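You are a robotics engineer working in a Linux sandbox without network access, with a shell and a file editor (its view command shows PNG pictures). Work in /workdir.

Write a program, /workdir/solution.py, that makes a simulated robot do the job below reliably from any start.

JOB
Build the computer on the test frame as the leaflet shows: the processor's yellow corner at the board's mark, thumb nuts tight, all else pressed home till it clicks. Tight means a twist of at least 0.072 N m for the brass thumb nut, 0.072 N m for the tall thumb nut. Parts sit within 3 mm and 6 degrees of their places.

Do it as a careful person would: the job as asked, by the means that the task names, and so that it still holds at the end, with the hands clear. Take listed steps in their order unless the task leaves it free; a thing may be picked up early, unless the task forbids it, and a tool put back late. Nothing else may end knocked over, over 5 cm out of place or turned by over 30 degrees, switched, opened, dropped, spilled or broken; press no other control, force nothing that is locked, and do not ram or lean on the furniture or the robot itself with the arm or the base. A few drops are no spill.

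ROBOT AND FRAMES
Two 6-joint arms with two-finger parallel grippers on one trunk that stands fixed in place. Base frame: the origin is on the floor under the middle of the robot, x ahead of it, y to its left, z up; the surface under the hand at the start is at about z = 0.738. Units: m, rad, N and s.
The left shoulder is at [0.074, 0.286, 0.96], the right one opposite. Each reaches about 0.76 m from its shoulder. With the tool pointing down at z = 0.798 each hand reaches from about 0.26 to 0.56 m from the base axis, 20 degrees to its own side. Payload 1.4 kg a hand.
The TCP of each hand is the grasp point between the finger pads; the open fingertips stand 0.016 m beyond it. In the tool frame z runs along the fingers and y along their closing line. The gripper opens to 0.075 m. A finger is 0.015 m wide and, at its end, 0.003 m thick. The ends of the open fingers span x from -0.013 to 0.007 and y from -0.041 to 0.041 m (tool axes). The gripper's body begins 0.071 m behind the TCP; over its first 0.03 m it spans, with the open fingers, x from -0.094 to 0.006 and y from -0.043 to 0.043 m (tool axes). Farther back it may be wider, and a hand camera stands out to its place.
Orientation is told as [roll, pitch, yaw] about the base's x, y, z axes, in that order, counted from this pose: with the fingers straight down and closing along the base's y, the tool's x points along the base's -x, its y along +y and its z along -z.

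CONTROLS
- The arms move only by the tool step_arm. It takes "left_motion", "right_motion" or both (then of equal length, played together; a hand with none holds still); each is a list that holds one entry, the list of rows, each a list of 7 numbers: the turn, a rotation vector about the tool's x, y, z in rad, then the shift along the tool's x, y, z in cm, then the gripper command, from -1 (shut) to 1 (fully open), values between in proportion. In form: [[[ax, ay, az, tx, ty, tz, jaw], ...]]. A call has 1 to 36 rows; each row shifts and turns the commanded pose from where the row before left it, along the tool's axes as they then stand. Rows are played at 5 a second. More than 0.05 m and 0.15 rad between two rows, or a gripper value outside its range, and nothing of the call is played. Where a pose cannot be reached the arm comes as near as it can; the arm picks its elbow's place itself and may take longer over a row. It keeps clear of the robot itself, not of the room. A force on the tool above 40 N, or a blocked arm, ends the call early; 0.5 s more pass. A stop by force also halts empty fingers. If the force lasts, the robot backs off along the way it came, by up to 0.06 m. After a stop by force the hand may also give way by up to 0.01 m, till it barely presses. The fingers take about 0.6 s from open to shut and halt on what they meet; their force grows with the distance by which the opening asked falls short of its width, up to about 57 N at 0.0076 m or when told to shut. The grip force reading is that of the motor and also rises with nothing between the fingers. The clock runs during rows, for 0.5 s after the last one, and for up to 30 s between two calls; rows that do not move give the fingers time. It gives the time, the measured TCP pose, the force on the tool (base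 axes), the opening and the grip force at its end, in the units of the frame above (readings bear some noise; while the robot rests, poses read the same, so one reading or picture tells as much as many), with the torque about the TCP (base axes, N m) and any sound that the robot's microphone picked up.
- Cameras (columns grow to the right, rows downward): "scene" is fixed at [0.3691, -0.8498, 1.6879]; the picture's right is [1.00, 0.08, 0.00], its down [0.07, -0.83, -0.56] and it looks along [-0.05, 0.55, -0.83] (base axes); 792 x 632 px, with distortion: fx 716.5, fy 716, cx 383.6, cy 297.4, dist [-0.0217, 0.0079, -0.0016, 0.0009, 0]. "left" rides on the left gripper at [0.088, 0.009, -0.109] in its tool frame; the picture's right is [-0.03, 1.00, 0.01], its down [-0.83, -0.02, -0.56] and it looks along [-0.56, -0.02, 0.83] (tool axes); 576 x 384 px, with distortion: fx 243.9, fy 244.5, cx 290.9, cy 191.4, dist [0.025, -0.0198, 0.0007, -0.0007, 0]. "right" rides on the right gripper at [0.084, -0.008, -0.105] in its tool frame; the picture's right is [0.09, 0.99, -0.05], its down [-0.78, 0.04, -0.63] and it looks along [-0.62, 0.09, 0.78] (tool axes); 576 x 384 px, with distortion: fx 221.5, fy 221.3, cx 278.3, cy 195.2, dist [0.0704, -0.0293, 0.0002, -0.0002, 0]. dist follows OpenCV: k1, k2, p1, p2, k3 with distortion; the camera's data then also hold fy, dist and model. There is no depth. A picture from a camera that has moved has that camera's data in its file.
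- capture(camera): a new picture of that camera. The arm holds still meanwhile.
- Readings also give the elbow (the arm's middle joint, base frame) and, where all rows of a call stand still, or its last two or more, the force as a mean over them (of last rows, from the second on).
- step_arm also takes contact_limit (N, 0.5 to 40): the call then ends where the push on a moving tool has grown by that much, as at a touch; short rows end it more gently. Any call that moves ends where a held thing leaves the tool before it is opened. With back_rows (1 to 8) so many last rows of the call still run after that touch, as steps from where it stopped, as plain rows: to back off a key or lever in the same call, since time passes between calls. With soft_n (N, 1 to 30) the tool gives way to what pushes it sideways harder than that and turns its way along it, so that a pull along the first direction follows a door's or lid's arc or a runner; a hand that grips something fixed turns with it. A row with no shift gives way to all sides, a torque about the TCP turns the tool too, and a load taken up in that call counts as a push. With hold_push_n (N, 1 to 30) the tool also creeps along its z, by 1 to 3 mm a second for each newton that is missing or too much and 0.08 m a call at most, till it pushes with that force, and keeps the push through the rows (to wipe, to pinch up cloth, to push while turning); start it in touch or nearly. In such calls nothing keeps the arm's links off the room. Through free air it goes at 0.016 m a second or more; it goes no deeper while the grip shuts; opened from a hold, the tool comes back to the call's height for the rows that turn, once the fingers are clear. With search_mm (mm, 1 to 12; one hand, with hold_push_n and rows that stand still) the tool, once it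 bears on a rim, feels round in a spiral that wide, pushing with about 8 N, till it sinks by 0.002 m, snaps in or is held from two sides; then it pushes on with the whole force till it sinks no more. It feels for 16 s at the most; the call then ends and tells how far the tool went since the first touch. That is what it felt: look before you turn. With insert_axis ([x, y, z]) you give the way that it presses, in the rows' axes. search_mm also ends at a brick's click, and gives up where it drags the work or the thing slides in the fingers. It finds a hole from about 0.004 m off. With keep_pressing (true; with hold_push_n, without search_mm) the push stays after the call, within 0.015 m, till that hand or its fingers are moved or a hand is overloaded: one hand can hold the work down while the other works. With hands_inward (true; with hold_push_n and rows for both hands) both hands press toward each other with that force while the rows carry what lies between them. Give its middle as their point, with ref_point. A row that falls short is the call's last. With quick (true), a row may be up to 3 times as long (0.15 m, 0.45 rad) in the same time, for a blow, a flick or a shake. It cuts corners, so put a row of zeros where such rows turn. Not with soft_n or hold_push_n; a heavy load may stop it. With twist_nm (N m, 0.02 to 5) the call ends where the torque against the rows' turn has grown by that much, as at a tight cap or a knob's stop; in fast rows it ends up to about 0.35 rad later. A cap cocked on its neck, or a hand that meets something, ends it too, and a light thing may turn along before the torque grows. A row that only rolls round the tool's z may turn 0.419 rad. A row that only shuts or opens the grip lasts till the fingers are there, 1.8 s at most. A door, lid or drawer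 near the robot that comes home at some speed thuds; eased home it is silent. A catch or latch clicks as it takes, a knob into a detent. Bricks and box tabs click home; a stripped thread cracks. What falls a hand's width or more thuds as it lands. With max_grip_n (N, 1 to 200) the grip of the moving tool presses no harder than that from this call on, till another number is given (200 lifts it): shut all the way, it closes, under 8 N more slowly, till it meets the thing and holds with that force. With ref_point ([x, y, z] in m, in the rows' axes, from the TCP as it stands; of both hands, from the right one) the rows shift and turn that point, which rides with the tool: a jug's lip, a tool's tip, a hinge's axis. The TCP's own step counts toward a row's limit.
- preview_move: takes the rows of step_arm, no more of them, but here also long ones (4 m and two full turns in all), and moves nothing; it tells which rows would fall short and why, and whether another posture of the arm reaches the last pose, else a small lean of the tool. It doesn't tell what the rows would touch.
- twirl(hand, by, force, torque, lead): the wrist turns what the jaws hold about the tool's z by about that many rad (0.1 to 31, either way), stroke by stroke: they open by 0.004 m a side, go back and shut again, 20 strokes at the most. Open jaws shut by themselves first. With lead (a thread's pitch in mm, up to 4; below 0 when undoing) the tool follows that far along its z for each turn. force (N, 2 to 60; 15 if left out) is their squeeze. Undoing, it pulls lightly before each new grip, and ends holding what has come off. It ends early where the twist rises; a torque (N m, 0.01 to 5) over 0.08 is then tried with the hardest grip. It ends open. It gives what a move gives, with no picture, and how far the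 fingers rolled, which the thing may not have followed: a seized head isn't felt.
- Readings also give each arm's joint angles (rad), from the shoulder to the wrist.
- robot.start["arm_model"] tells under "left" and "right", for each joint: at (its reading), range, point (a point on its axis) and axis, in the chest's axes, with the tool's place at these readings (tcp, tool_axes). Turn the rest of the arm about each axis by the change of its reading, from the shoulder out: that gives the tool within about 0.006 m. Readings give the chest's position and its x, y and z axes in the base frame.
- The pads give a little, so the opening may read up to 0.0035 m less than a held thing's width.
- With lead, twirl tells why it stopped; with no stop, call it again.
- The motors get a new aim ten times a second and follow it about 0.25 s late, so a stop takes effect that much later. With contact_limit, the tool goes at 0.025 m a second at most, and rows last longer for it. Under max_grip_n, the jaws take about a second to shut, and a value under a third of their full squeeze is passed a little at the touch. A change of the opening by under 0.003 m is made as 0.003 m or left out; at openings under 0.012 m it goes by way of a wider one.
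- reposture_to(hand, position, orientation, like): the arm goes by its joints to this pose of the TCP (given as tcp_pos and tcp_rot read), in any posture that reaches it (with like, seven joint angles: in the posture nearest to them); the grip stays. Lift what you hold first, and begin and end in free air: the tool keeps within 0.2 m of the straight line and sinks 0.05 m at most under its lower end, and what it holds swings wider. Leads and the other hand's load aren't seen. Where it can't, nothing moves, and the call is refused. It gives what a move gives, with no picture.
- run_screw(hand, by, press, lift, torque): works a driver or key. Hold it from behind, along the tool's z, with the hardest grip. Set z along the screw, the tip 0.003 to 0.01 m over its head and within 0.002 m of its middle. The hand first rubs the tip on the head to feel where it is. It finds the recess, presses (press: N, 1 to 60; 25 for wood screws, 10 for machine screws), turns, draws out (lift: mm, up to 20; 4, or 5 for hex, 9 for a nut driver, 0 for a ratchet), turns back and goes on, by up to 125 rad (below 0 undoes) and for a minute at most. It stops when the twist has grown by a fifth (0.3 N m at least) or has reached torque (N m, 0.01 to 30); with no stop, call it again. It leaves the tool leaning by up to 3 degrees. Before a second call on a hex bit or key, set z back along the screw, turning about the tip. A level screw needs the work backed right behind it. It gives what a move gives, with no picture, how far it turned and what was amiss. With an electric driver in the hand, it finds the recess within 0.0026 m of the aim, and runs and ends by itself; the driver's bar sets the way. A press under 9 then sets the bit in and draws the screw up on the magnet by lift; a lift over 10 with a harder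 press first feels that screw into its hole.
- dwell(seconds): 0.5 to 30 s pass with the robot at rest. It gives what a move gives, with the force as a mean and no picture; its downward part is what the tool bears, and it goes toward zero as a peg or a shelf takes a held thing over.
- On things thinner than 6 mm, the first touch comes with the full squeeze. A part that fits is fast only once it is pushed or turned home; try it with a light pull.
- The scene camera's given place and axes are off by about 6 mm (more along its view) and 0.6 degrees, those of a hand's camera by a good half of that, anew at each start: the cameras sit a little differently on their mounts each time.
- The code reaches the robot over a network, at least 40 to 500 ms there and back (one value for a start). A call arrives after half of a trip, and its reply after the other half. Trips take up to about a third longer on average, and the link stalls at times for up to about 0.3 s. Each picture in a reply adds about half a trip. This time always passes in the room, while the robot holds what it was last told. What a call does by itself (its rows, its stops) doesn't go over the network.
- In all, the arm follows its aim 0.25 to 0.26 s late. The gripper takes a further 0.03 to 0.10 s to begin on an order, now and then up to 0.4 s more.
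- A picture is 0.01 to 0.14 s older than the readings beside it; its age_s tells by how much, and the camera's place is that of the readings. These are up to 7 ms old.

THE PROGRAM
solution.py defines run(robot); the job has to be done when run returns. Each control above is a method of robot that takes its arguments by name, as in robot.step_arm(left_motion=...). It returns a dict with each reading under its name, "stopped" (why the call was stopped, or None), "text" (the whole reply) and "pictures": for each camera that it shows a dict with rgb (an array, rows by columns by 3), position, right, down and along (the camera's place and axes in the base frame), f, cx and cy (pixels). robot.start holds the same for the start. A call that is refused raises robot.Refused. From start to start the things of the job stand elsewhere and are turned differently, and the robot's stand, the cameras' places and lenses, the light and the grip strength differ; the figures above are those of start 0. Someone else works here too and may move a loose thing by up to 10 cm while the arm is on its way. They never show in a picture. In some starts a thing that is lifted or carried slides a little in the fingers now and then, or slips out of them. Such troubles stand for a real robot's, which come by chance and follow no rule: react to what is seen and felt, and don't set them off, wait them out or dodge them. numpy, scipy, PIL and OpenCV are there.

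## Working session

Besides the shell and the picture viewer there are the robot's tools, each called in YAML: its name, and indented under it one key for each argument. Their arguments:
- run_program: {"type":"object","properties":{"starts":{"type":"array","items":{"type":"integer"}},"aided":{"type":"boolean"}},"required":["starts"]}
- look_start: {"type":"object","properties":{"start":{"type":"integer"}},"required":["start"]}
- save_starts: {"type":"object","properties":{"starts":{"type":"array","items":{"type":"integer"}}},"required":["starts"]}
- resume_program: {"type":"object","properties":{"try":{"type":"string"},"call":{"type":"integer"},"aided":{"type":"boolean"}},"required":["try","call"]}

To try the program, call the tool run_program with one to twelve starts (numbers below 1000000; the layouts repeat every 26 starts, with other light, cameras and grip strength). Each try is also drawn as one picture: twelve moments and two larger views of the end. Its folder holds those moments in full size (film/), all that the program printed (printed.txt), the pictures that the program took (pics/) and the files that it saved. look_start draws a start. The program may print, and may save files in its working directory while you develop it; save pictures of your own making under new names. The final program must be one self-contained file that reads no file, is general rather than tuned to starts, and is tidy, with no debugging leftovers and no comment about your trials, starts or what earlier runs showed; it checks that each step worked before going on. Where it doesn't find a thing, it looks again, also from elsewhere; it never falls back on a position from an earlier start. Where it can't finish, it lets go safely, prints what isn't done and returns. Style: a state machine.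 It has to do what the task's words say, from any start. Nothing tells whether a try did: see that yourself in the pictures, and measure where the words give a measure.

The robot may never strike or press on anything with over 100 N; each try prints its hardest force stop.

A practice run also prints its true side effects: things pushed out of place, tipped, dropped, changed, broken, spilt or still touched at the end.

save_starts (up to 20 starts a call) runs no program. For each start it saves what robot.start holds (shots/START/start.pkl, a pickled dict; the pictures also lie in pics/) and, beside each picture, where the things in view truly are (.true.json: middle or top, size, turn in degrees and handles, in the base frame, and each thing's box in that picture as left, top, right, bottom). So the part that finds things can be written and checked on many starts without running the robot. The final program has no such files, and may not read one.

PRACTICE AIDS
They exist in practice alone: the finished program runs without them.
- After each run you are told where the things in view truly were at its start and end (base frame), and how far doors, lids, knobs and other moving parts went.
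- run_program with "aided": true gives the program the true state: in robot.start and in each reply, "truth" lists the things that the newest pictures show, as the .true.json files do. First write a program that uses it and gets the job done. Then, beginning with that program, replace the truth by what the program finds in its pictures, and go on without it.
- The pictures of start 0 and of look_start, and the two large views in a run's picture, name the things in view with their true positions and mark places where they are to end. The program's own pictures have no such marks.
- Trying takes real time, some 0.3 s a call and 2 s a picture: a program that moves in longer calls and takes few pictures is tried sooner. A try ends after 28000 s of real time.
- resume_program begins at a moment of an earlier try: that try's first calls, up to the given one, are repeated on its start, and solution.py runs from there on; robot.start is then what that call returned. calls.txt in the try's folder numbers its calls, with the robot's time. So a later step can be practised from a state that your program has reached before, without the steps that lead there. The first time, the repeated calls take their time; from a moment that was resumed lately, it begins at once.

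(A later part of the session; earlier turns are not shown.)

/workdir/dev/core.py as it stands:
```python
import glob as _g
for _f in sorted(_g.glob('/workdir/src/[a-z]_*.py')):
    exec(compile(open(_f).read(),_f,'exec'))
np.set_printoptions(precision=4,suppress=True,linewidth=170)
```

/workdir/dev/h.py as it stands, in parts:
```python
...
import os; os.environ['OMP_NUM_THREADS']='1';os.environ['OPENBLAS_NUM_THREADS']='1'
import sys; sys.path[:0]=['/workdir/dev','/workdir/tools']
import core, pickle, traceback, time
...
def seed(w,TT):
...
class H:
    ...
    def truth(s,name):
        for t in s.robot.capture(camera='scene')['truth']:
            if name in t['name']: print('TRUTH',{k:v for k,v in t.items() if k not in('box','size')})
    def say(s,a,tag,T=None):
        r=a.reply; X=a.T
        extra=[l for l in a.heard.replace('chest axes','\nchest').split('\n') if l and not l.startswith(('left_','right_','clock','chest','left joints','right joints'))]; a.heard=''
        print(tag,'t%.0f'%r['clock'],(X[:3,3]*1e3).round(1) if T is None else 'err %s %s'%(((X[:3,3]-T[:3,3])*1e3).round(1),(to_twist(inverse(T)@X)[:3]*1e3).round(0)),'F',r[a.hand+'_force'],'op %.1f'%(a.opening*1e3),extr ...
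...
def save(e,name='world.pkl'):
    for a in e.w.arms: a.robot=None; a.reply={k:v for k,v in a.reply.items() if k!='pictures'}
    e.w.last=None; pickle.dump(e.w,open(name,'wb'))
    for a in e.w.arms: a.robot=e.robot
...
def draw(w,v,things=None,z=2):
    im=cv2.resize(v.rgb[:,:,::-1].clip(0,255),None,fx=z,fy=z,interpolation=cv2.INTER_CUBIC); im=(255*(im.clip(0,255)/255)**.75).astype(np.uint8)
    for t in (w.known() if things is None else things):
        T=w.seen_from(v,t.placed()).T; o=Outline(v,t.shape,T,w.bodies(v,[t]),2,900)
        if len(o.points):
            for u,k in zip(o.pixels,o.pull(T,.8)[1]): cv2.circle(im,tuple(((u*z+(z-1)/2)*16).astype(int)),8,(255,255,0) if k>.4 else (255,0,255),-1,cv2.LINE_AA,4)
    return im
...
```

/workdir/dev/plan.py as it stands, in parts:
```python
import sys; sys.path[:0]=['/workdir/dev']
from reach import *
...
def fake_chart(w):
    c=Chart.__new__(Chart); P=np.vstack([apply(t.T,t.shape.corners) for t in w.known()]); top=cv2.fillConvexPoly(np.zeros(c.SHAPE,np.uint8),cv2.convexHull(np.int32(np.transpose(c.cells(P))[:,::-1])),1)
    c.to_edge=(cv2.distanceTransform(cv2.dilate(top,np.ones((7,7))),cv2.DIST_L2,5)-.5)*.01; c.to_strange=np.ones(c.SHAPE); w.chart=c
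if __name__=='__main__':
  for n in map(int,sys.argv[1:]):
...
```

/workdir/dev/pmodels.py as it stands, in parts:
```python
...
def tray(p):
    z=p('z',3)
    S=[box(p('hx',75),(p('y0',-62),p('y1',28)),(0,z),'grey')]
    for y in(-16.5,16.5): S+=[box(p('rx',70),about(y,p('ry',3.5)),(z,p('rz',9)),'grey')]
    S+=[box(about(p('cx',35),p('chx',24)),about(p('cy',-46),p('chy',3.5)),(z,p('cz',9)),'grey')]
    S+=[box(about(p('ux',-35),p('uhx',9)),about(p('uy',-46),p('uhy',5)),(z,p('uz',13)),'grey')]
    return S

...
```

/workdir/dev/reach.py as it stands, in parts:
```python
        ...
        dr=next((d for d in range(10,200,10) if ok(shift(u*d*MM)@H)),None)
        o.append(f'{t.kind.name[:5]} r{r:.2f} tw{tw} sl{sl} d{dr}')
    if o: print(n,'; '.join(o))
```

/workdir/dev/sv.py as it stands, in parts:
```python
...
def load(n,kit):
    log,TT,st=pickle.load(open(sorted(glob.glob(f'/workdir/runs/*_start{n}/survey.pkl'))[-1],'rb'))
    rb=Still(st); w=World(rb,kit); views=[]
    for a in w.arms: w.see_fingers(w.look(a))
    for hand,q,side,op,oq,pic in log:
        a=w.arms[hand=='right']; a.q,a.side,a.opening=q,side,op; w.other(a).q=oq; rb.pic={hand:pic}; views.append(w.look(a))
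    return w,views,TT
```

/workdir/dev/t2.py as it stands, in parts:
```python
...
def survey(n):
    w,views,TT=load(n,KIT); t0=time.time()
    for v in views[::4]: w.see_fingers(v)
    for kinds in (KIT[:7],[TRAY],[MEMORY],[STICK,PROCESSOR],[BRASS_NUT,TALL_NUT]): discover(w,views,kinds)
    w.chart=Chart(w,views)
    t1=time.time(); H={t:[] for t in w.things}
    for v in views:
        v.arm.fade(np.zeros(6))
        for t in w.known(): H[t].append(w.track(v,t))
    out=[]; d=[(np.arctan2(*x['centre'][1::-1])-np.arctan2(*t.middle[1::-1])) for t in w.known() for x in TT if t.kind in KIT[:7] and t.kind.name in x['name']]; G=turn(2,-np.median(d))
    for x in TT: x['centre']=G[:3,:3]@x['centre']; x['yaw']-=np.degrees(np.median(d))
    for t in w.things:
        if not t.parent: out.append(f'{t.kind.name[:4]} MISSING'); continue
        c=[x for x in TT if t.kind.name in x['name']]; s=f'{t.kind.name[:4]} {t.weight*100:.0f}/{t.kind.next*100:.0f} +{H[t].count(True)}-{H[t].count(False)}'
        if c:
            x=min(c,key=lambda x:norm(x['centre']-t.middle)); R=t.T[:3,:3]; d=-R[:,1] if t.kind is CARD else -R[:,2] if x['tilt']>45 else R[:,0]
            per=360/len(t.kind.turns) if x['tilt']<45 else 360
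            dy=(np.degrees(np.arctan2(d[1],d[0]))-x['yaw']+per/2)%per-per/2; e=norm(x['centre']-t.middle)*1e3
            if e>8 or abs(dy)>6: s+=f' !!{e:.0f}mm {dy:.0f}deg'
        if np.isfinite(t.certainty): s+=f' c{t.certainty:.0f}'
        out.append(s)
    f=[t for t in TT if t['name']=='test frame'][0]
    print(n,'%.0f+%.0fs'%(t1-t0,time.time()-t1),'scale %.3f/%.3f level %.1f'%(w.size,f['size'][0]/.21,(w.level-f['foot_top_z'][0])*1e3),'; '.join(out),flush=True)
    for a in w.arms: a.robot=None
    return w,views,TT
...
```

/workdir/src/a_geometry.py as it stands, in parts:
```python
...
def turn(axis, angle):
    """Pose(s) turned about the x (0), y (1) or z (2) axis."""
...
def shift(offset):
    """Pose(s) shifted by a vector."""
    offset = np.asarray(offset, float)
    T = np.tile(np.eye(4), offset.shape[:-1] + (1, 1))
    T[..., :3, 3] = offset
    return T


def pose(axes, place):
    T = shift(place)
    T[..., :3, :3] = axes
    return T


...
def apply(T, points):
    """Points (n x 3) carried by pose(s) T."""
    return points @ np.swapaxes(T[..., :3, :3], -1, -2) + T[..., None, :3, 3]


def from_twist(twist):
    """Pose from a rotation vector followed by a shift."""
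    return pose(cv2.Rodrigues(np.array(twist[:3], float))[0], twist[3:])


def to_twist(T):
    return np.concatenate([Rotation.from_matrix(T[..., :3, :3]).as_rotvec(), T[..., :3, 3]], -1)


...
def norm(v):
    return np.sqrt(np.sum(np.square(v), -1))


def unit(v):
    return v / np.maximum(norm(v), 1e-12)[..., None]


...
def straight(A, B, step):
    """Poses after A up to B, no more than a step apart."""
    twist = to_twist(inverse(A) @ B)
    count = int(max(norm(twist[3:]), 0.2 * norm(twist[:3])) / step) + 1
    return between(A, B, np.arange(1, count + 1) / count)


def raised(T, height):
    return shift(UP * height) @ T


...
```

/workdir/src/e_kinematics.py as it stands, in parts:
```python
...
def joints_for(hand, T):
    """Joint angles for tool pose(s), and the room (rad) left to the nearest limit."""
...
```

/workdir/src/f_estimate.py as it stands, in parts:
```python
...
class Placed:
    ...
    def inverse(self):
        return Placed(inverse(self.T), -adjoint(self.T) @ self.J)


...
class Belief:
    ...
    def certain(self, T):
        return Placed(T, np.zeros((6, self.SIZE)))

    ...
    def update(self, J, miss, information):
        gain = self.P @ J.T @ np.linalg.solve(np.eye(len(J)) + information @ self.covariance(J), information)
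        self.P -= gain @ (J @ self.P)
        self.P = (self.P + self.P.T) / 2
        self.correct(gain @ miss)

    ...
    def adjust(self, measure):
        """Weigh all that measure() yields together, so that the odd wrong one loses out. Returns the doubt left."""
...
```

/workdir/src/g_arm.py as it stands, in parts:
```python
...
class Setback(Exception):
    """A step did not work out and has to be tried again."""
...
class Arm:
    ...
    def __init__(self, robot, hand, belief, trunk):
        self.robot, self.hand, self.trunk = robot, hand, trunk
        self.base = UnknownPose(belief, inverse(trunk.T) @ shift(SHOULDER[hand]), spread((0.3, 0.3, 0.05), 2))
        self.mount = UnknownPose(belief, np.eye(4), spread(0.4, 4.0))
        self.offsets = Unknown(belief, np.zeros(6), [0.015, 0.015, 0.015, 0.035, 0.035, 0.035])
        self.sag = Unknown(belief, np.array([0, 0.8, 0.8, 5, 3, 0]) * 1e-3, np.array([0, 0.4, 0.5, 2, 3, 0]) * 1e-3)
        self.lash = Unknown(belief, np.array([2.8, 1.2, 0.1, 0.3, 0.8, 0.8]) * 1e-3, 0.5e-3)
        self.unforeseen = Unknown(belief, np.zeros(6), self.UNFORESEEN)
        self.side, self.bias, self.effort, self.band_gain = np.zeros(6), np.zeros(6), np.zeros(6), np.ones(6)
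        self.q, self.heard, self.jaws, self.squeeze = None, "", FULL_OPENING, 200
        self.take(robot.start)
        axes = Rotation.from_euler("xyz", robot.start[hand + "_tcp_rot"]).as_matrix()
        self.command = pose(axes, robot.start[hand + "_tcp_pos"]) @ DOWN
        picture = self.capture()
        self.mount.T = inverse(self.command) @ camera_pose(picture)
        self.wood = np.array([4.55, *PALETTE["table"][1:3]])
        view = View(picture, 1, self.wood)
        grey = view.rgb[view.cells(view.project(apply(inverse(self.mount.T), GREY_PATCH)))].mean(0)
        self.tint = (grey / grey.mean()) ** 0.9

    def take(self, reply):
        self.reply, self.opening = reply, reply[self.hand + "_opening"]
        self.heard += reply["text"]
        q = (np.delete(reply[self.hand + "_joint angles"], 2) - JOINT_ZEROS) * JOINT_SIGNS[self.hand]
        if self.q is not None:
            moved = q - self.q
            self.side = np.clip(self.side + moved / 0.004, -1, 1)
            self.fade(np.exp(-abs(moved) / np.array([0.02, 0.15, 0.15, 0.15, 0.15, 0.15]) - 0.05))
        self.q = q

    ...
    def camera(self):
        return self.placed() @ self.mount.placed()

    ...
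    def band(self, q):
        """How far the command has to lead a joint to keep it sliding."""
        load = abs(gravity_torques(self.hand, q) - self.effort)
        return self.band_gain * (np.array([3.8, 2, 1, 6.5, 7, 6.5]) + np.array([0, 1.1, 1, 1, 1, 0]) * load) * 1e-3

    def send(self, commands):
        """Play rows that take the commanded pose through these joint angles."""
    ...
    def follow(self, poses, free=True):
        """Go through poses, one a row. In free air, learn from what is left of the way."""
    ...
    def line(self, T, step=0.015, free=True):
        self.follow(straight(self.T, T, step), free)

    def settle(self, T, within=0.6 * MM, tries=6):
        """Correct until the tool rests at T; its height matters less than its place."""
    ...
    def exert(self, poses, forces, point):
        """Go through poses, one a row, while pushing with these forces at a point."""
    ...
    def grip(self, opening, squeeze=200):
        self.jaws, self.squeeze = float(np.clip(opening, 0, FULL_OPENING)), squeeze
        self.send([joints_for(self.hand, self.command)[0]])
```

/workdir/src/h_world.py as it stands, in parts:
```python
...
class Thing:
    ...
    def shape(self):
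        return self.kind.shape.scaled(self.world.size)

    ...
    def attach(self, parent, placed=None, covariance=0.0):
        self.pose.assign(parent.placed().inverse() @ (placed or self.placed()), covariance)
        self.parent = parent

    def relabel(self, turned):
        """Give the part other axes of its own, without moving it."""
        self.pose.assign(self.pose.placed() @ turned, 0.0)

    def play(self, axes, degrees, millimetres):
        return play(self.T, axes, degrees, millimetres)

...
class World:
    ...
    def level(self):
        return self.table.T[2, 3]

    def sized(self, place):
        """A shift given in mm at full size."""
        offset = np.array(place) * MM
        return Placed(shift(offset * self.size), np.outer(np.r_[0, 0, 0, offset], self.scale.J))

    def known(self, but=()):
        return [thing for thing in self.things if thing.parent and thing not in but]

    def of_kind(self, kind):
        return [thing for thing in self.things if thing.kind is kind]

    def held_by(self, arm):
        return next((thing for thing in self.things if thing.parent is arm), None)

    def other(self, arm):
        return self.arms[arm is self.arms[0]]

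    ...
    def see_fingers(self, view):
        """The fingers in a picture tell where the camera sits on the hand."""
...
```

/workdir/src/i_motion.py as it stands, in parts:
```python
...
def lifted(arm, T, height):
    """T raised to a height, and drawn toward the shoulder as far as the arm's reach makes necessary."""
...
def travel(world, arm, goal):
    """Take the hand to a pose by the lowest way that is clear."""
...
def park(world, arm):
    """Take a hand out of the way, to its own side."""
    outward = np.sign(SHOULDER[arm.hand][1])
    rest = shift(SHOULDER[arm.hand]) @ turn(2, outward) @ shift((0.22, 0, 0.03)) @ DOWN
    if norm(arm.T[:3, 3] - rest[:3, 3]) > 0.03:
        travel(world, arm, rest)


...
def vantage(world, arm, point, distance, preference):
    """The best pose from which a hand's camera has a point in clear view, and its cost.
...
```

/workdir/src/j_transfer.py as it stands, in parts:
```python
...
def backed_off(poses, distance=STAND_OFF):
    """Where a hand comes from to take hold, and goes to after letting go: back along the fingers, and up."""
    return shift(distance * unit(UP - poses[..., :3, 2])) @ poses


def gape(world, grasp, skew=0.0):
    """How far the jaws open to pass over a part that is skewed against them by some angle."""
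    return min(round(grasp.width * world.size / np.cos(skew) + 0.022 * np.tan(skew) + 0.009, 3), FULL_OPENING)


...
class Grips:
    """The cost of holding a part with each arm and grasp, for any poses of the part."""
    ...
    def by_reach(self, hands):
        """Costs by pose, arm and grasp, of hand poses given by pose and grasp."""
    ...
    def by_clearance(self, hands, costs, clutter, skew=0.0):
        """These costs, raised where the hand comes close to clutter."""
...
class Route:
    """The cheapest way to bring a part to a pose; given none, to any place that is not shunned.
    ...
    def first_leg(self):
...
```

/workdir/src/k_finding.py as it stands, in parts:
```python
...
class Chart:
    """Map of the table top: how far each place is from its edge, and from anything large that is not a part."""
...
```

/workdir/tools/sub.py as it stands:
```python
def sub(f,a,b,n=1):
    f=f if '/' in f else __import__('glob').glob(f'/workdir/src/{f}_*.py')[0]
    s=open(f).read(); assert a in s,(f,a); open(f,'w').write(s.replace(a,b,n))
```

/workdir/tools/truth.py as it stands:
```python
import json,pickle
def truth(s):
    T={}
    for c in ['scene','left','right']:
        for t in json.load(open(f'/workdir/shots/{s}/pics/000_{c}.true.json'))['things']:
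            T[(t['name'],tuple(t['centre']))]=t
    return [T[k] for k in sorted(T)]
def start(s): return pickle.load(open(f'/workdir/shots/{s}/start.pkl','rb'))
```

```bash
cd /workdir && cat > src/l_handling.py <<'E'


# ---------------------------------------------------------------------------------------------
# Taking, passing on and setting down
# ---------------------------------------------------------------------------------------------

class Moved(Setback):
    """A part lies otherwise than the plan assumed."""


def inspect(world, arm, *things):
    """Refine the poses of things from one new picture. Tells whether the last of them was seen."""
    view = world.look(arm)
    return [world.track(view, thing) for thing in things][-1]


def landmarks(world, point, but):
    """The larger things that lie near a point."""
    near = [thing for thing in world.known([but]) if thing.parent is world.table and thing.kind is not CARRIER
            and thing.shape.radius > 0.025 and norm(thing.middle - point) < 0.16 + thing.shape.radius]
    return sorted(near, key=lambda thing: norm(thing.middle - point) - thing.shape.radius)[:3]


def observe(world, point, distance, earlier=(), steepness=0.85):
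    """Bring the camera of an empty hand to bear on a point, from another direction than the earlier ones."""
    def preference(directions):
        return 4 * abs(directions[:, 2] + steepness) + sum(2 * np.exp(-norm(directions - old) ** 2 / 0.15) for old in earlier)

    options = [(cost, arm, T) for arm in world.arms if not world.held_by(arm)
               for T, cost in itertools.islice(vantage(world, arm, point, distance, preference), 1)]
    if not options:
        raise Setback("no place to look from")
    _, arm, T = min(options, key=lambda option: option[0])
    go(world, arm, T)
    return arm, unit(point - arm.camera().T[:3, 3])


def holding(arm, thing):
    return -4.5 * MM < arm.opening - thing.grasp.width * thing.world.size < 2.5 * MM


def close_on(world, arm, thing, grasp):
    """Shut the jaws, which square and centre the part between them."""
    arm.grip(0, thing.kind.squeeze)
    thing.grasp = grasp
    if not holding(arm, thing):
        arm.grip(0, thing.kind.squeeze)
    if not holding(arm, thing):
        raise Setback(f"the jaws stopped at {arm.opening / MM:.1f} mm on the {thing.kind.name}")
    closing = arm.T[:3, 1]
    along = unit(np.cross(closing, UP if thing.parent is not world.other(arm) else arm.T[:3, 2]))
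    jaws = pose(np.c_[along, closing, np.cross(along, closing)], apply(arm.T, grasp.bite[None])[0])
    thing.attach(arm, covariance=thing.play(jaws, (1.5, 0.7 + thing.kind.wobble / 2, 3), (0.5, 2, 0.3)))
    square, thing.looks = thing.pose.placed() @ grasp.tool(world.size) @ shift(grasp.bite), 0
    world.belief.update(square.J[::2], -to_twist(square.T)[::2], np.diag(np.array([0.015, 0.015, 0.4 * MM]) ** -2))


def advance(world, arm, thing, aim, retreat):
    """Bring the open jaws round a part, looking on the way. retreat(T, distance) gives the line of approach."""
    for distance in (0.02, 0):
        if arm.room(aim()) < 0.012:
            raise Moved(f"the {thing.kind.name} is out of this grasp's reach")
        arm.line(retreat(aim(), distance), 0.008)
        arm.settle(retreat(aim(), distance), 1.2 * MM, 3)
        inspect(world, arm, thing)
    arm.settle(aim(), 0.8 * MM, 3)


def check_hold(world, arm, thing):
    if not holding(arm, thing) or inspect(world, arm, thing) is False:
        raise Setback(f"the {thing.kind.name} does not sit in the fingers as it should")


def take(world, thing, leg):
    """Pick a part up."""
    def aim():
        return thing.T @ leg.turned @ leg.grasp.tool(world.size) @ leg.misfit

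    arm, planned = leg.arm, aim()
    arm.jaws = gape(world, leg.grasp, norm(to_twist(leg.misfit)[:3]))
    go(world, arm, backed_off(planned, 0.045))
    if inspect(world, arm, *landmarks(world, thing.middle, thing), thing) is False:
        raise Setback(f"the {thing.kind.name} is not where it was")
    level_roll(thing)
    change = to_twist(inverse(planned) @ aim())
    if norm(change[:3]) > 0.12 or norm(change[3:]) > 0.008:
        raise Moved(f"the {thing.kind.name} lies otherwise than was thought")
    advance(world, arm, thing, aim, backed_off)
    tool = leg.grasp.tool(world.size)
    thing.relabel(leg.turned @ tool @ leg.misfit @ inverse(tool))
    close_on(world, arm, thing, leg.grasp)
    inspect(world, arm, thing)
    arm.line(lifted(arm, arm.T, arm.T[2, 3] + 0.03), 0.006)
    check_hold(world, arm, thing)


def let_go(world, thing, support):
    """Open the jaws and draw the hand back."""
    arm = thing.parent
    thing.attach(support, covariance=thing.play(shift(thing.middle), 1.5, 1))
    arm.grip(gape(world, thing.grasp))
    arm.follow([*straight(arm.T, backed_off(arm.T, 0.012), 0.005), backed_off(arm.T, 0.024), backed_off(arm.T)])


def carry(world, thing, T):
    """Bring a held part to a pose."""
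    arm, hand = thing.parent, T @ inverse(thing.pose.T)
    if arm.room(hand) < 0.008:
        raise Moved(f"the {thing.kind.name} cannot be brought there as it sits in the fingers")
    go(world, arm, hand)


def set_down(world, thing, station):
    arm = thing.parent
    carry(world, thing, raised(station, 0.022))
    inspect(world, arm, *landmarks(world, thing.middle, thing), thing)
    hand = station @ inverse(thing.pose.T)
    arm.line(raised(hand, 0.005), 0.008)
    arm.settle(raised(hand, 0.005), 1.2 * MM, 2)
    arm.line(raised(hand, -0.001), 0.002, free=False)
    push(thing, station, 2.5)
    let_go(world, thing, world.table)
    if not inspect(world, arm, thing):
        raise Setback(f"the {thing.kind.name} did not stay where it was set down")


def hand_over(world, thing, leg):
    """Pass a part to the other hand."""
    def aim():
        return thing.T @ leg.taker.tool(world.size)

    def retreat(T, distance):
        return T @ shift((0, 0, -distance))

    giver, taker = leg.arm, world.other(leg.arm)
    carry(world, thing, leg.meeting)
    check_hold(world, giver, thing)
    taker.jaws = gape(world, leg.taker) + 0.004
    travel(world, taker, retreat(aim(), ARMS_LENGTH))
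    if not inspect(world, taker, thing):
        raise Setback(f"the {taker.hand} hand does not see the {thing.kind.name}")
    taker.line(retreat(aim(), 0.04))
    inspect(world, taker, thing)
    advance(world, taker, thing, aim, retreat)
    close_on(world, taker, thing, leg.taker)
    giver.grip(gape(world, leg.grasp) + 0.004)
    giver.follow([*straight(giver.T, retreat(giver.T, 0.02), 0.007), retreat(giver.T, 0.04), retreat(giver.T, ARMS_LENGTH)])
    check_hold(world, taker, thing)
    inspect(world, giver, thing)


# ---------------------------------------------------------------------------------------------
# Fitting, pressing and tightening
# ---------------------------------------------------------------------------------------------

PECKS = np.array([(0, 0), (0, 0), (1, 0), (-1, 0), (0, 0.9), (0, -0.9), (2, 0), (-2, 0), (1.1, 1.1), (-1.1, -1.1),
                  (1.1, -1.1), (-1.1, 1.1), (3, 0), (-3, 0)]) * MM


class Seat:
    """Where a part belongs, on another thing."""

    def __init__(self, world, kind, base, place):
        self.world, self.kind, self.base, self.place = world, kind, world.of_kind(base)[0], place
        self.part, self.way, self.done, self.setbacks = None, UPRIGHT, False, 0

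    def placed(self):
        return self.base.placed() @ self.world.sized(self.place) @ self.way

    @property
    def T(self):
        return self.placed().T

    def marks(self):
        """The things by which the seat is located."""
        return [self.base] if self.base.parent is self.world.table else [*self.world.of_kind(BOARD), self.base]


def height_above(thing, T):
    return (inverse(T) @ thing.T)[2, 3]


def push(thing, T, force):
    """Push a held part down toward a pose until it sinks no more."""
    for _ in range(5):
        height = height_above(thing, T)
        thing.parent.exert([raised(T, height) @ inverse(thing.pose.T)], [-force * UP], T[:3, 3])
        if height_above(thing, T) > height - 0.4 * MM:
            return


def insert(world, thing, seat):
    """Guide a held part into the mouth of its seat, feeling round for it if it lands on the rim."""
    def aim(height):
        return shift(offset + height * UP) @ seat.T @ inverse(thing.pose.T)

    arm, mouth, offset = thing.parent, thing.kind.mouth * world.size, np.zeros(3)
    carry(world, thing, raised(seat.T, mouth + 0.014))
    if not inspect(world, arm, thing, *seat.marks()):
        raise Setback(f"the {seat.base.kind.name} does not show where it was")
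    for ahead, aside in PECKS:
        sight = unit((seat.T[:3, 3] - arm.camera().T[:3, 3]) * (1, 1, 0))
        offset = ahead * sight + aside * np.cross(UP, sight)
        for _ in range(3):
            arm.line(aim(mouth + 0.003), 0.005)
            arm.settle(aim(mouth + 0.003))
            inspect(world, arm, *seat.marks(), thing)
            if not holding(arm, thing) or arm.room(np.array([aim(0), aim(mouth + 0.003)])).min() < 0.008:
                raise Setback(f"the {thing.kind.name} has slid too far in the fingers")
            if norm((arm.T - aim(0))[:2, 3]) < 1.2 * MM:
                break
        arm.settle(aim(mouth + 0.002), 0.4 * MM)
        arm.follow([aim(mouth + height) for height in np.array([1, -0.2, -1.4, -2.6]) * MM], free=False)
        push(thing, shift(offset) @ seat.T, 4)
        inspect(world, arm, *seat.marks(), thing)
        trace('peck', ahead * 1e3, aside * 1e3, to_twist(inverse(seat.T) @ thing.T) * 1e3)  #DBG
        if height_above(thing, seat.T) < mouth - min(0.5 * mouth, 2.5 * MM):
            return
    raise Setback(f"the {thing.kind.name} does not go into its seat")


def clicked(arm):
    return "click" in arm.heard


def press_held(thing, seat):
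    """Press a held part home, harder and harder. Tells whether it clicked."""
    arm = thing.parent
    for force in range(8, 33, 4):
        if clicked(arm) or norm(arm.reply[arm.hand + "_force"]) > 33:
            break
        push(thing, seat.T, force)
        trace('press', force, to_twist(inverse(seat.T) @ thing.T) * 1e3, arm.reply[arm.hand + "_force"])  #DBG
    push(thing, seat.T, 1)
    return clicked(arm)


def stroke_for(world, nut, seat):
    """The arm and grasp that can turn a nut farthest at a time, and the angles that the stroke goes through."""
    grips, angles = Grips(world, nut), np.arange(360, -360, -10) * DEG
    hands = (raised(seat.T, 0.001) @ turn(2, angles[:36]))[:, None] @ grips.tools
    costs = np.tile(grips.by_clearance(hands, grips.by_reach(hands), grips.clutter), (2, 1, 1))
    best, best_merit = None, 0
    for a, g in np.argwhere(np.isfinite(costs).sum(0) > 6):
        arm, grasp = world.arms[a], grips.grasps[g]
        jumps = abs(np.diff(arm.angles(np.tile(hands[:, g], (2, 1, 1))), axis=0, prepend=0)).max(1)
        good = (costs[:, a, g] < grasp.cost + grasp.lean ** 2 + 1.4) & (jumps < 0.35)
        for run in np.split(np.arange(72), np.flatnonzero(~good)):
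            run = run[1:][:21]
            merit = (len(run) - 2) / (1 + costs[run, a, g].mean()) if len(run) > 2 else 0
            if merit > best_merit:
                best, best_merit = (arm, grasp, angles[run]), merit
    return best


def tighten(world, nut, seat, arm, grasp, angles):
    """Run a nut down its stud, stroke by stroke, until the pads slip on it."""
    def hand(angle, lower=0.0):
        return raised(seat.T, height - lower) @ turn(2, angle) @ grasp.tool(world.size)

    height = np.clip(height_above(nut, seat.T), 0, 4 * MM)
    arm.jaws = gape(world, grasp)
    go(world, arm, backed_off(hand(angles[0])))
    inspect(world, arm, *seat.marks(), nut)
    advance(world, arm, seat.base, lambda: hand(angles[0]), backed_off)
    turned = 0
    while turned < 7.5 * 2 * np.pi:
        arm.grip(0, 20)
        shut = arm.opening
        arm.follow(hand(np.linspace(angles[0], angles[-1], len(angles) * 3 // 4 + 1)[1:], 0.002), free=False, quick=True)
        turned += angles[0] - angles[-1]
        rate = (arm.angles(hand(angles[-1])) - arm.angles(hand(angles[-1] + 0.05))) / 0.05
        lag = (joints_for(arm.hand, arm.command)[0] - arm.q - arm.bias) * STIFFNESS
        trace('stroke %.2f' % (turned / 2 / np.pi), 'op', shut * 1e3, (arm.opening - shut) * 1e3, 'tq %.3f' % (lag @ rate), lag * rate * 100)  #DBG
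        arm.grip(gape(world, grasp))
        height = max(height - (angles[0] - angles[-1]) / (2 * np.pi) * 0.5 * MM, 0)
        arm.follow(hand(np.linspace(angles[-1], angles[0], len(angles) * 3 // 4 + 1)), quick=True)
    arm.line(backed_off(arm.T), 0.008)
    inspect(world, arm, *seat.marks(), nut)
E
cat > src/m_machine.py <<'E'


# ---------------------------------------------------------------------------------------------
# The job, as a state machine
# ---------------------------------------------------------------------------------------------

# The leaflet's steps: the part, what it goes on, and where (mm at full size).
STEPS = [(BOARD, FRAME, (0, 0, 25.2)),
         *[(BRASS_NUT, BOARD, (x, y, 1.6)) for x, y in STUDS],
         (PROCESSOR, BOARD, (-5, 12, 4.5)),
         (STORAGE, BOARD, (68.5, 16, 1.8)),
         (SINK, BOARD, (-5, 12, 8.9)),
         *[(TALL_NUT, BOARD, (x, y, 15.4)) for x, y in POSTS],
         (FAN, SINK, (0, 0, 30.3)),
         (GUARD, FAN, (0, 0, 8.6)),
         (MEMORY, BOARD, (0, -36, 1.8)),
         (MEMORY, BOARD, (0, -60, 1.8)),
         (STICK, BOARD, (0, -78, 2.5)),
         (CARD, BOARD, (-73, 2, 1.8))]

# Hand poses for the first look round: bearing outward from the shoulder, distance, lean, side tilt and roll.
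SURVEY = [(55, 0.24, -10, 0, 0), (38, 0.40, 8, 0, -20), (20, 0.28, -8, 0, -100), (15, 0.32, -8, -12, -30), (10, 0.40, 12, 10, 20),
          (-20, 0.28, -8, 0, 100), (-20, 0.25, -10, 12, 25), (-15, 0.40, 10, -10, -20), (-42, 0.40, 8, 0, 15), (-45, 0.33, -5, 0, 0)]
PATIENCE = 10


class State(enum.Enum):
    SURVEY = "survey"
    CHOOSE = "choose"
    FIND = "find"
    PLAN = "plan"
    TAKE = "take"
    SET_DOWN = "set_down"
    HAND_OVER = "hand_over"
    INSERT = "insert"
    PRESS = "press"
    TIGHTEN = "tighten"
    RECOVER = "recover"
    FINISH = "finish"
    DONE = "done"


class Builder:
    """Each state is a method that does its work and returns the next state."""

    def __init__(self, robot):
        self.world = World(robot, KIT)
        self.seats = [Seat(self.world, *step) for step in STEPS]
        self.seat, self.thing, self.leg = self.seats[0], None, None

    def step(self, state):
        try:
            return getattr(self, state.value)()
        except Setback as setback:
            print(f"{state.value}: {setback}")
            self.seat.setbacks += 0.3 if isinstance(setback, Moved) else 1
            if self.seat.setbacks > PATIENCE:
                return State.FINISH
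            return State.PLAN if isinstance(setback, Moved) else State.RECOVER

    def survey(self):
        world, views = self.world, []
        park(world, world.arms[1])
        for arm in world.arms:
            arm.jaws, outward = 0.004, np.sign(SHOULDER[arm.hand][1])
            for bearing, distance, lean, side, roll in SURVEY:
                go(world, arm, shift(SHOULDER[arm.hand]) @ turn(2, outward * bearing * DEG) @ shift((distance, 0, -0.01))
                   @ turn(1, -lean * DEG) @ turn(0, side * DEG) @ turn(2, roll * DEG) @ DOWN)
                views.append(world.look(arm))
        for view in views[::4]:
            world.see_fingers(view)
        discover(world, views, KIT[:7])
        discover(world, views, [TRAY])
        world.chart = Chart(world, views)
        close = [view for tray in world.of_kind(TRAY) if tray.parent for view in look_round(world, tray.middle, 0.17, 3)]
        discover(world, close, [MEMORY])
        discover(world, close, [STICK])
        discover(world, views, [PROCESSOR])
        discover(world, views, [BRASS_NUT, TALL_NUT])
        world.chart = Chart(world, views + close)
        return State.CHOOSE

    def choose(self):
        """Take up the next step, with the nearest part that is free for it."""
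        self.seat = next((seat for seat in self.seats if not seat.done), None)
        if not self.seat:
            return State.FINISH
        free = [thing for thing in self.world.of_kind(self.seat.kind) if all(seat.part is not thing for seat in self.seats)]
        if not self.seat.base.parent:
            self.thing = self.seat.base
        else:
            self.thing = min(free, key=lambda thing: norm(thing.middle - self.seat.T[:3, 3]) if thing.parent else 10)
        return State.PLAN if self.thing.parent else State.FIND

    def find(self):
        return State.FINISH

    def plan(self):
        level_roll(self.thing)
        self.seat.way = UPRIGHT
        self.leg = Route(self.world, self.thing, self.seat.T).first_leg()
        if not self.leg:
            return State.FINISH
        return self.onward() if self.thing.parent is self.leg.arm else State.TAKE

    def onward(self):
        if self.leg.station is not None:
            return State.SET_DOWN
        return State.HAND_OVER if self.leg.taker else State.INSERT

    def take(self):
        take(self.world, self.thing, self.leg)
        return self.onward()

    def set_down(self):
        set_down(self.world, self.thing, self.leg.station)
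        return State.PLAN

    def hand_over(self):
        hand_over(self.world, self.thing, self.leg)
        return State.PLAN

    def insert(self):
        world, thing, seat, arm = self.world, self.thing, self.seat, self.leg.arm
        seat.way, arm.heard = self.leg.way, ""
        insert(world, thing, seat)
        screwed = thing.kind in (BRASS_NUT, TALL_NUT)
        seat.part, seat.done = thing, not screwed and (press_held(thing, seat) or True)
        let_go(world, thing, seat.base)
        if thing.kind is BOARD:
            thing.attach(world.table)
            seat.base.attach(thing)
        inspect(world, arm, *seat.marks(), thing)
        trace('left at', to_twist(inverse(seat.T) @ thing.T) * 1e3)  #DBG
        return State.TIGHTEN if screwed else State.CHOOSE if seat.done else State.PRESS

    def tighten(self):
        stroke = stroke_for(self.world, self.thing, self.seat)
        trace('stroke', stroke[0].hand, stroke[1].lean / DEG, np.ptp(stroke[2]) / DEG)  #DBG
        tighten(self.world, self.thing, self.seat, *stroke)
        self.seat.done = True
        return State.CHOOSE

    def recover(self):
        return State.DONE

    def finish(self):
        return State.DONE


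def run(robot):
    builder, state = Builder(robot), State.SURVEY
    while state is not State.DONE:
        state = builder.step(state)
E
python - <<'E'
import sys; sys.path.insert(0,'tools')
from sub import sub
sub('a','import copy\n','import copy\nimport enum\n')
sub('g','def send(self, commands):','def send(self, commands, quick=False):')
sub('g','if norm(steps[:, :3]).max() < ROW_TURN and','if norm(steps[:, :3]).max() < ROW_TURN * (3 if quick else 1) and')
sub('g','max_grip_n=self.squeeze))','max_grip_n=self.squeeze, quick=quick))')
sub('g','def follow(self, poses, free=True):','def follow(self, poses, free=True, quick=False):')
sub('g','''        self.send(commands)
        if free:''','''        self.send(commands, quick)
        if free:''')
sub('l','def holding(arm, thing):','''def look_round(world, point, distance, count):
    """Pictures of a place from several directions."""
    views, directions = [], []
    for _ in range(count):
        arm, direction = observe(world, point, distance, directions)
        views.append(world.look(arm))
        directions.append(direction)
        for thing in landmarks(world, point, None):
            world.track(views[-1], thing)
    return views


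def level_roll(thing):
    """Give a round part that lies on its side axes of which one is level."""
    x, y, z = thing.T[2, :3]
    if len(thing.kind.turns) > 4 and abs(z) < 0.7 and not isinstance(thing.parent, Arm):
        thing.relabel(turn(2, np.arctan2(y, x)))


def holding(arm, thing):''')
sub('k','''    world.belief.P = world.belief.adjust(measure)
''','''    world.belief.P = world.belief.adjust(measure)
    for thing in found:
        if thing.kind is PROCESSOR and thing.parent and thing.T[2, 3] > world.level + 0.006:
            world.of_kind(CARRIER)[0].attach(world.table, thing.placed() @ world.sized((0, 0, -11.2)))
''')
E
cat > dev/run.py <<'E'
"""runs the state machine with logs, overlays and checkpoints"""
import sys; sys.path[:0]=['/workdir/dev','/workdir/tools']
from h import *
import glob
class Proxy:
    def __init__(s,r,n=0): s.r=r; s.n=n; s.start=r.start; s.Refused=r.Refused; s.clock=r.start['clock']; s.truth=[]; s.peak=0
    def __getattr__(s,k):
        def f(**kw):
            s.n+=1; rep=getattr(s.r,k)(**kw); s.clock=rep.get('clock',s.clock)
            if k=='capture': s.truth=rep.get('truth',[])
            else:
                x=[l[:200] for l in rep['text'].split('\n') if l and not l.startswith(('left_','right_','clock','chest','left joints','right joints'))]
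                if x: print('   !!',s.n,x)
            return rep
        return f
def trace(*a): print('  ',*[x.round(1) if isinstance(x,np.ndarray) else '%.1f'%x if isinstance(x,float) else x for x in a],flush=True)
core.trace=trace; P=None
real_look,real_track=World.look,World.track
def look(w,arm):
    v=real_look(w,arm); v.n=P.n; return v
def track(w,v,t,*a,**k):
    r=real_track(w,v,t,*a,**k)
    v.log=getattr(v,'log',[])+[f'{t.kind.name[:5]}'+(' -' if r is None else f'{"" if r else " NO"} q{w.last[0].quality*100:.0f} s{w.last[1]:.0f}')]; w.view=v; return r
real_inspect=core.inspect
def inspect(w,arm,*things):
    r=real_inspect(w,arm,*things); v=w.view; print(f'     #{v.n}',arm.hand[0],'; '.join(v.log),flush=True)
    cv2.imwrite(f'o{v.n:03d}.jpg',draw(w,v,[t for t in things if t.parent])); return r
World.look,World.track,core.inspect=look,track,inspect
class Pk(pickle.Pickler):
    def persistent_id(s,o):
        if isinstance(o,Kind): return ('k',o.name)
        if isinstance(o,Grasp): return next(('g',k.name,k.grasps.index(o)) for k in KIT if o in k.grasps)
        if isinstance(o,Proxy): return ('r',)
        if isinstance(o,(View,Fit)): return ('n',)
class Un(pickle.Unpickler):
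    def persistent_load(s,p):
        if p[0]=='r': return P
        if p[0]=='n': return None
        k=next(k for k in KIT if k.name==p[1]); return k if p[0]=='k' else k.grasps[p[2]]
def restore(path): return Un(open(path,'rb')).load()
def drive(robot,hook=None,verbose=True):
    global P
    P=Proxy(robot); t0=time.time()
    if robot.start['clock']>1:
        c=robot.start['clock']; q=robot.start['left_joint angles']+robot.start['right_joint angles']; best=None
        for f in glob.glob('/workdir/runs/*/ck.txt'):
            for l in open(f):
                n,ck,*qq=map(float,l.split()); d=abs(np.array(qq)-q).max()*100+abs(ck-c)*.02
                if best is None or d<best[0]: best=d,f.replace('ck.txt',f'ck{int(n)}.pkl'),int(n)
        print('resume',best); b,state=restore(best[1]); P.n=best[2]
    else: b,state=Builder(P),State.SURVEY
    try:
        while state is not State.DONE:
            for a in b.world.arms: a.reply={k:v for k,v in a.reply.items() if k!='pictures'}
            if not os.path.exists(f'ck{P.n}.pkl'):
                Pk(open(f'ck{P.n}.pkl','wb')).dump((b,state))
                print(P.n,P.clock,*np.concatenate([np.insert(a.q*JOINT_SIGNS[a.hand]+JOINT_ZEROS,2,0) for a in b.world.arms]).round(4),file=open('ck.txt','a'))
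            if hook: state=hook(b,state) or state
            if state is State.DONE: break
            print(f'@{P.n} t{P.clock:.0f} real{time.time()-t0:.0f} {state.name}',b.thing.kind.name if b.thing and state is not State.CHOOSE else '',getattr(b.thing,'note','') if state is State.TAKE else '',flush=True)
            was=state; state=b.step(state)
            if was is State.SURVEY: print('   scale %.3f'%b.world.size,'missing',[t.kind.name for t in b.world.things if not t.parent])
    except Exception: traceback.print_exc(file=sys.stdout)
    print(f'END @{P.n} t{P.clock:.0f} real{time.time()-t0:.0f}','\n'*2500)
E
cat > solution.py <<'E'
import sys; sys.path[:0]=['/workdir/dev']
from run import *
def hook(b,state):
    if state is State.CHOOSE:
        for s in b.seats[2:5]+b.seats[9:10]: s.done=True
def run(robot): drive(robot,hook)
E
cat > dev/mock.py <<'E'
"""kinematic stand-in for the robot: catches Python errors before a real try"""
import sys; sys.path[:0]=['/workdir/dev','/workdir/tools','/workdir']
import run as R
from run import *
from truth import truth,start
from plan import fake_chart
class Mock:
    class Refused(Exception): pass
    def __init__(s,n):
        s.start=dict(start(n)); s.start['truth']=truth(n); s.r=dict(s.start); s.r['text']=''; s.r['stopped']=None
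        s.T={h:pose(Rotation.from_euler('xyz',s.r[h+'_tcp_rot']).as_matrix(),s.r[h+'_tcp_pos'])@DOWN for h in SHOULDER}; s.w=None
    def reply(s,h):
        q,room=joints_for(h,s.T[h])
        if s.w: a=s.w.arms[h=='right']; q=q-a.effort/STIFFNESS; q=np.clip(a.q,q-a.band(q)*(not a.effort.any()),q+a.band(q)*(not a.effort.any()))
        s.r[h+'_joint angles']=np.insert(q*JOINT_SIGNS[h]+JOINT_ZEROS,2,0); return dict(s.r)
    def step_arm(s,**k):
        h='left' if 'left_motion' in k else 'right'
        for r in k[h+'_motion'][0]:
            assert norm(np.array(r[:3]))<(.45 if k.get('quick') else .15) and norm(np.array(r[3:6]))<5; s.T[h]=s.T[h]@from_twist(np.r_[r[:3],np.array(r[3:6])/100]); s.r['clock']+=.2
        s.r['clock']+=.8; s.r[h+'_opening']=(r[6]+1)/2*.075 or .012; return s.reply(h)
    def reposture_to(s,hand,position,orientation,like): s.T[hand]=pose(Rotation.from_euler('xyz',orientation).as_matrix(),position)@DOWN; return s.reply(hand)
    def capture(s,camera): return dict(pictures=s.start['pictures'],truth=[])
if __name__=='__main__':
    import shutil; shutil.rmtree('/tmp/mock',True); os.makedirs('/tmp/mock'); os.chdir('/tmp/mock'); m=Mock(int(sys.argv[1]))
    def discover(w,views,kinds,*a):
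        if m.w: return
        m.w=w; seed(w,m.start['truth'])
        for t in w.of_kind(CARD):
            if t.parent: t.pose.T=inverse(w.table.T)@shift(t.middle)@turn(2,np.pi/2)@shift(-t.middle)@t.T
        for t in w.things:
            t.evidence[1:]=-999
            if not t.parent and t.kind is STICK: t.attach(w.table,w.belief.certain(shift((.36,.5,w.level))))
    class C(Chart):
        def __init__(s,w,views): fake_chart(w); s.__dict__=w.chart.__dict__; s.__class__=w.chart.__class__
    core.discover=discover; core.Chart.__init__=lambda s,w,v:(fake_chart(w),s.__dict__.update(w.chart.__dict__))[1]; World.see_fingers=lambda *a:None
    core.inspect=lambda *a:True; World.track=lambda *a,**k:True; core.holding=lambda *a:True
    real=core.height_above; core.height_above=lambda t,T:min(real(t,T),.001)
    if len(sys.argv)<3: core.trace=lambda *a:None
    import solution; solution.run(m)
E
time python dev/mock.py 0 | grep -v '^$' | tail -70
```

```text
@2 t0 real0 SURVEY  
   scale 0.948 missing ['slotted stand', 'chip carrier']
@44 t71 real1 CHOOSE  
@44 t71 real1 PLAN mainboard 
@44 t71 real1 TAKE mainboard 0.8 L30[0,74,21]=
@50 t86 real1 INSERT mainboard 
@66 t106 real1 CHOOSE  
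@66 t106 real1 PLAN brass thumb nut 
@66 t106 real2 TAKE brass thumb nut 2.4 R-45[0,0,14]=
@72 t124 real2 INSERT brass thumb nut 
@79 t138 real2 TIGHTEN brass thumb nut 
@163 t310 real2 CHOOSE  
@163 t310 real2 PLAN processor 
@163 t310 real2 TAKE processor 0.2 R0[0,0,1]=
@170 t322 real3 INSERT processor 
@186 t343 real3 CHOOSE  
@186 t343 real3 PLAN storage module 
@186 t343 real3 TAKE storage module 0.0 R0[0,0,10]=
@191 t353 real3 INSERT storage module 
@207 t374 real3 CHOOSE  
@207 t374 real3 PLAN heat sink 
@207 t374 real3 TAKE heat sink 0.0 R0[0,0,22]=
@212 t383 real3 INSERT heat sink 
@228 t404 real3 CHOOSE  
@228 t404 real3 PLAN tall thumb nut 
@228 t404 real4 TAKE tall thumb nut 2.8 L60[0,0,30]=
@234 t418 real4 INSERT tall thumb nut 
@242 t434 real4 TIGHTEN tall thumb nut 
@303 t588 real4 CHOOSE  
@303 t588 real4 PLAN cooling fan 
@303 t588 real5 TAKE cooling fan 0.0 R0[0,0,8]=
@309 t603 real5 INSERT cooling fan 
@325 t625 real5 CHOOSE  
@325 t625 real5 PLAN fan guard 
@325 t625 real5 TAKE fan guard 0.0 R0[0,0,8]=
@332 t638 real5 INSERT fan guard 
@348 t660 real5 CHOOSE  
@348 t660 real5 PLAN memory module 
@348 t660 real6 TAKE memory module 5.8 R50[25,0,23]=~7
@353 t670 real6 INSERT memory module 
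@372 t695 real6 CHOOSE  
@372 t695 real6 PLAN memory module 
@372 t695 real6 TAKE memory module 4.0 R0[0,0,23]=~14
@377 t706 real6 INSERT memory module 
@395 t729 real6 CHOOSE  
@395 t729 real6 PLAN boot stick 
@395 t729 real6 TAKE boot stick 0.0 L0[0,0,33]=
@400 t738 real6 INSERT boot stick 
@419 t770 real6 CHOOSE  
@419 t770 real6 PLAN network card 
@419 t770 real9 TAKE network card 5.0 R-90[4,26,22]=L50[0,-5,36]=
@424 t781 real9 HAND_OVER network card 
@433 t807 real9 PLAN network card 
@433 t807 real9 INSERT network card 
@451 t835 real9 CHOOSE  
@451 t835 real9 FINISH network card 
END @451 t835 real9 
real	0m9.545s
user	0m9.406s
sys	0m0.120s
```

run_program:
  starts: [6,11,15]
  aided: true

```text
start 6: the program ran to its end; ended at 703 s after 470 calls; force stops 0; side effects: tc chip is still touched; picture: runs/027_start6/film.png
truly, at the start (base frame, m): test frame middle [0.456, 0.007, 0.766], turned 38.0 degrees; mainboard middle [0.498, 0.291, 0.764], turned -114.0 degrees; processor middle [0.409, -0.463, 0.761], turned -84.0 degrees; heat sink middle [0.68, -0.316, 0.766], turned -75.0 degrees; brass thumb nut middle [0.338, 0.143, 0.755], turned -166.0 degrees; brass thumb nut middle [0.375, 0.195, 0.755], turned -108.0 degrees; brass thumb nut middle [0.367, 0.291, 0.755], turned 96.0 degrees; brass thumb nut middle [0.215, -0.322, 0.755], turned 112.0 degrees; storage module middle [0.282, -0.407, 0.756], turned 78.0 degrees; tall thumb nut middle [0.252, -0.331, 0.755], turned 63.0 degrees; tall thumb nut middle [0.532, 0.425, 0.755], turned -149.0 degrees; cooling fan middle [0.37, -0.136, 0.756], turned -22.0 degrees; fan guard middle [0.281, -0.183, 0.754], turned -59.0 degrees; memory module middle [0.531, -0.258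, 0.768], turned -108.0 degrees; memory module middle [0.561, -0.268, 0.768], turned 72.0 degrees; network card middle [0.418, -0.3, 0.753], turned 33.0 degrees
truly, at the end (base frame, m): test frame middle [0.457, 0.006, 0.766], turned 38.0 degrees; mainboard middle [0.457, 0.005, 0.788], turned 38.0 degrees; processor middle [0.449, 0.009, 0.782], turned 38.0 degrees; heat sink middle [0.68, -0.316, 0.766], turned -75.0 degrees; brass thumb nut middle [0.444, -0.097, 0.784], turned -173.0 degrees; brass thumb nut middle [0.375, 0.195, 0.755], turned -108.0 degrees; brass thumb nut middle [0.367, 0.291, 0.755], turned 96.0 degrees; brass thumb nut middle [0.215, -0.322, 0.755], turned 112.0 degrees; storage module middle [0.282, -0.407, 0.756], turned 78.0 degrees; tall thumb nut middle [0.252, -0.331, 0.755], turned 63.0 degrees; tall thumb nut middle [0.532, 0.425, 0.755], turned -149.0 degrees; cooling fan middle [0.37, -0.136, 0.756], turned -22.0 degrees; fan guard middle [0.281, -0.183, 0.754], turned -59.0 degrees; memory module middle [0.531, -0.259, 0.768], turned -108.0 degrees; memory module middle [0.561, -0.268, 0.768], turned 72.0 degrees; network card middle [0.418, -0.3, 0.753], turned 33.0 degrees

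start 11: the program ran to its end; ended at 255 s after 197 calls; force stops 0; side effects: none; picture: runs/027_start11/film.png
truly, at the start (base frame, m): test frame middle [0.457, -0.063, 0.75], turned 164.0 degrees; mainboard middle [0.605, 0.188, 0.748], turned 175.0 degrees; processor middle [0.289, -0.25, 0.745], turned -82.0 degrees; heat sink middle [0.497, -0.576, 0.75], turned -90.0 degrees; brass thumb nut middle [0.336, 0.039, 0.739], turned -65.0 degrees; brass thumb nut middle [0.294, -0.407, 0.739], turned -142.0 degrees; brass thumb nut middle [0.451, 0.093, 0.739], turned -125.0 degrees; brass thumb nut middle [0.256, -0.319, 0.739], turned -102.0 degrees; storage module middle [0.424, -0.456, 0.74], turned 35.0 degrees; tall thumb nut middle [0.46, 0.268, 0.738], turned 145.0 degrees; tall thumb nut middle [0.363, 0.13, 0.738], turned -146.0 degrees; cooling fan middle [0.373, -0.363, 0.74], turned -53.0 degrees; fan guard middle [0.3, -0.509, 0.737], turned 171.0 degrees; memory module middle [0.518, -0.351, 0.752], turned 102.0 degrees; memory module middle [0.55, -0.344, 0.752], turned 102.0 degrees; network card middle [0.399, -0.219, 0.737], turned -142.0 degrees
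truly, at the end (base frame, m): test frame middle [0.461, -0.064, 0.75], turned 164.0 degrees; mainboard middle [0.46, -0.063, 0.773], turned 164.0 degrees; processor middle [0.289, -0.25, 0.745], turned -82.0 degrees; heat sink middle [0.497, -0.576, 0.75], turned -90.0 degrees; brass thumb nut middle [0.336, 0.039, 0.739], turned -65.0 degrees; brass thumb nut middle [0.294, -0.407, 0.739], turned -142.0 degrees; brass thumb nut middle [0.503, 0.057, 0.738], turned -127.0 degrees; brass thumb nut middle [0.256, -0.319, 0.739], turned -102.0 degrees; storage module middle [0.424, -0.456, 0.74], turned 35.0 degrees; tall thumb nut middle [0.46, 0.268, 0.738], turned 145.0 degrees; tall thumb nut middle [0.363, 0.13, 0.738], turned -146.0 degrees; cooling fan middle [0.373, -0.363, 0.74], turned -53.0 degrees; fan guard middle [0.3, -0.509, 0.737], turned 171.0 degrees; memory module middle [0.518, -0.351, 0.752], turned 102.0 degrees; memory module middle [0.55, -0.344, 0.752], turned 102.0 degrees; network card middle [0.399, -0.219, 0.737], turned -142.0 degrees

start 15: the program ran to its end; ended at 236 s after 136 calls; force stops 0; side effects: the hand isn't clear of tc nut1; picture: runs/027_start15/film.png
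truly, at the start (base frame, m): test frame middle [0.447, 0.011, 0.759], turned 157.0 degrees; mainboard middle [0.577, 0.265, 0.756], turned -27.0 degrees; processor middle [0.476, -0.305, 0.753], turned 129.0 degrees; heat sink middle [0.455, -0.214, 0.758], turned -99.0 degrees; brass thumb nut middle [0.328, -0.411, 0.747], turned 129.0 degrees; brass thumb nut middle [0.423, 0.176, 0.75], turned -47.0 degrees; brass thumb nut middle [0.429, 0.317, 0.747], turned -98.0 degrees; brass thumb nut middle [0.342, 0.214, 0.747], turned 131.0 degrees; storage module middle [0.363, -0.169, 0.748], turned 116.0 degrees; tall thumb nut middle [0.339, -0.301, 0.747], turned -61.0 degrees; tall thumb nut middle [0.436, 0.469, 0.747], turned 61.0 degrees; cooling fan middle [0.555, -0.428, 0.748], turned 99.0 degrees; fan guard middle [0.484, -0.477, 0.745], turned 121.0 degrees; memory module middle [0.636, -0.142, 0.761], turned 78.0 degrees; memory module middle [0.669, -0.149, 0.761], turned 78.0 degrees; network card middle [0.557, -0.319, 0.745], turned -122.0 degrees
truly, at the end (base frame, m): test frame middle [0.447, 0.011, 0.759], turned 157.0 degrees; mainboard middle [0.447, 0.011, 0.782], turned 157.0 degrees; processor middle [0.476, -0.305, 0.753], turned 129.0 degrees; heat sink middle [0.455, -0.214, 0.758], turned -99.0 degrees; brass thumb nut middle [0.328, -0.411, 0.747], turned 129.0 degrees; brass thumb nut middle [0.419, 0.173, 0.75], turned -36.0 degrees; brass thumb nut middle [0.429, 0.317, 0.747], turned -98.0 degrees; brass thumb nut middle [0.342, 0.214, 0.747], turned 131.0 degrees; storage module middle [0.363, -0.169, 0.748], turned 116.0 degrees; tall thumb nut middle [0.339, -0.301, 0.747], turned -61.0 degrees; tall thumb nut middle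 [0.436, 0.469, 0.747], turned 61.0 degrees; cooling fan middle [0.555, -0.428, 0.748], turned 99.0 degrees; fan guard middle [0.484, -0.477, 0.745], turned 121.0 degrees; memory module middle [0.637, -0.142, 0.761], turned 78.0 degrees; memory module middle [0.669, -0.149, 0.761], turned 78.0 degrees; network card middle [0.557, -0.319, 0.745], turned -122.0 degrees
```

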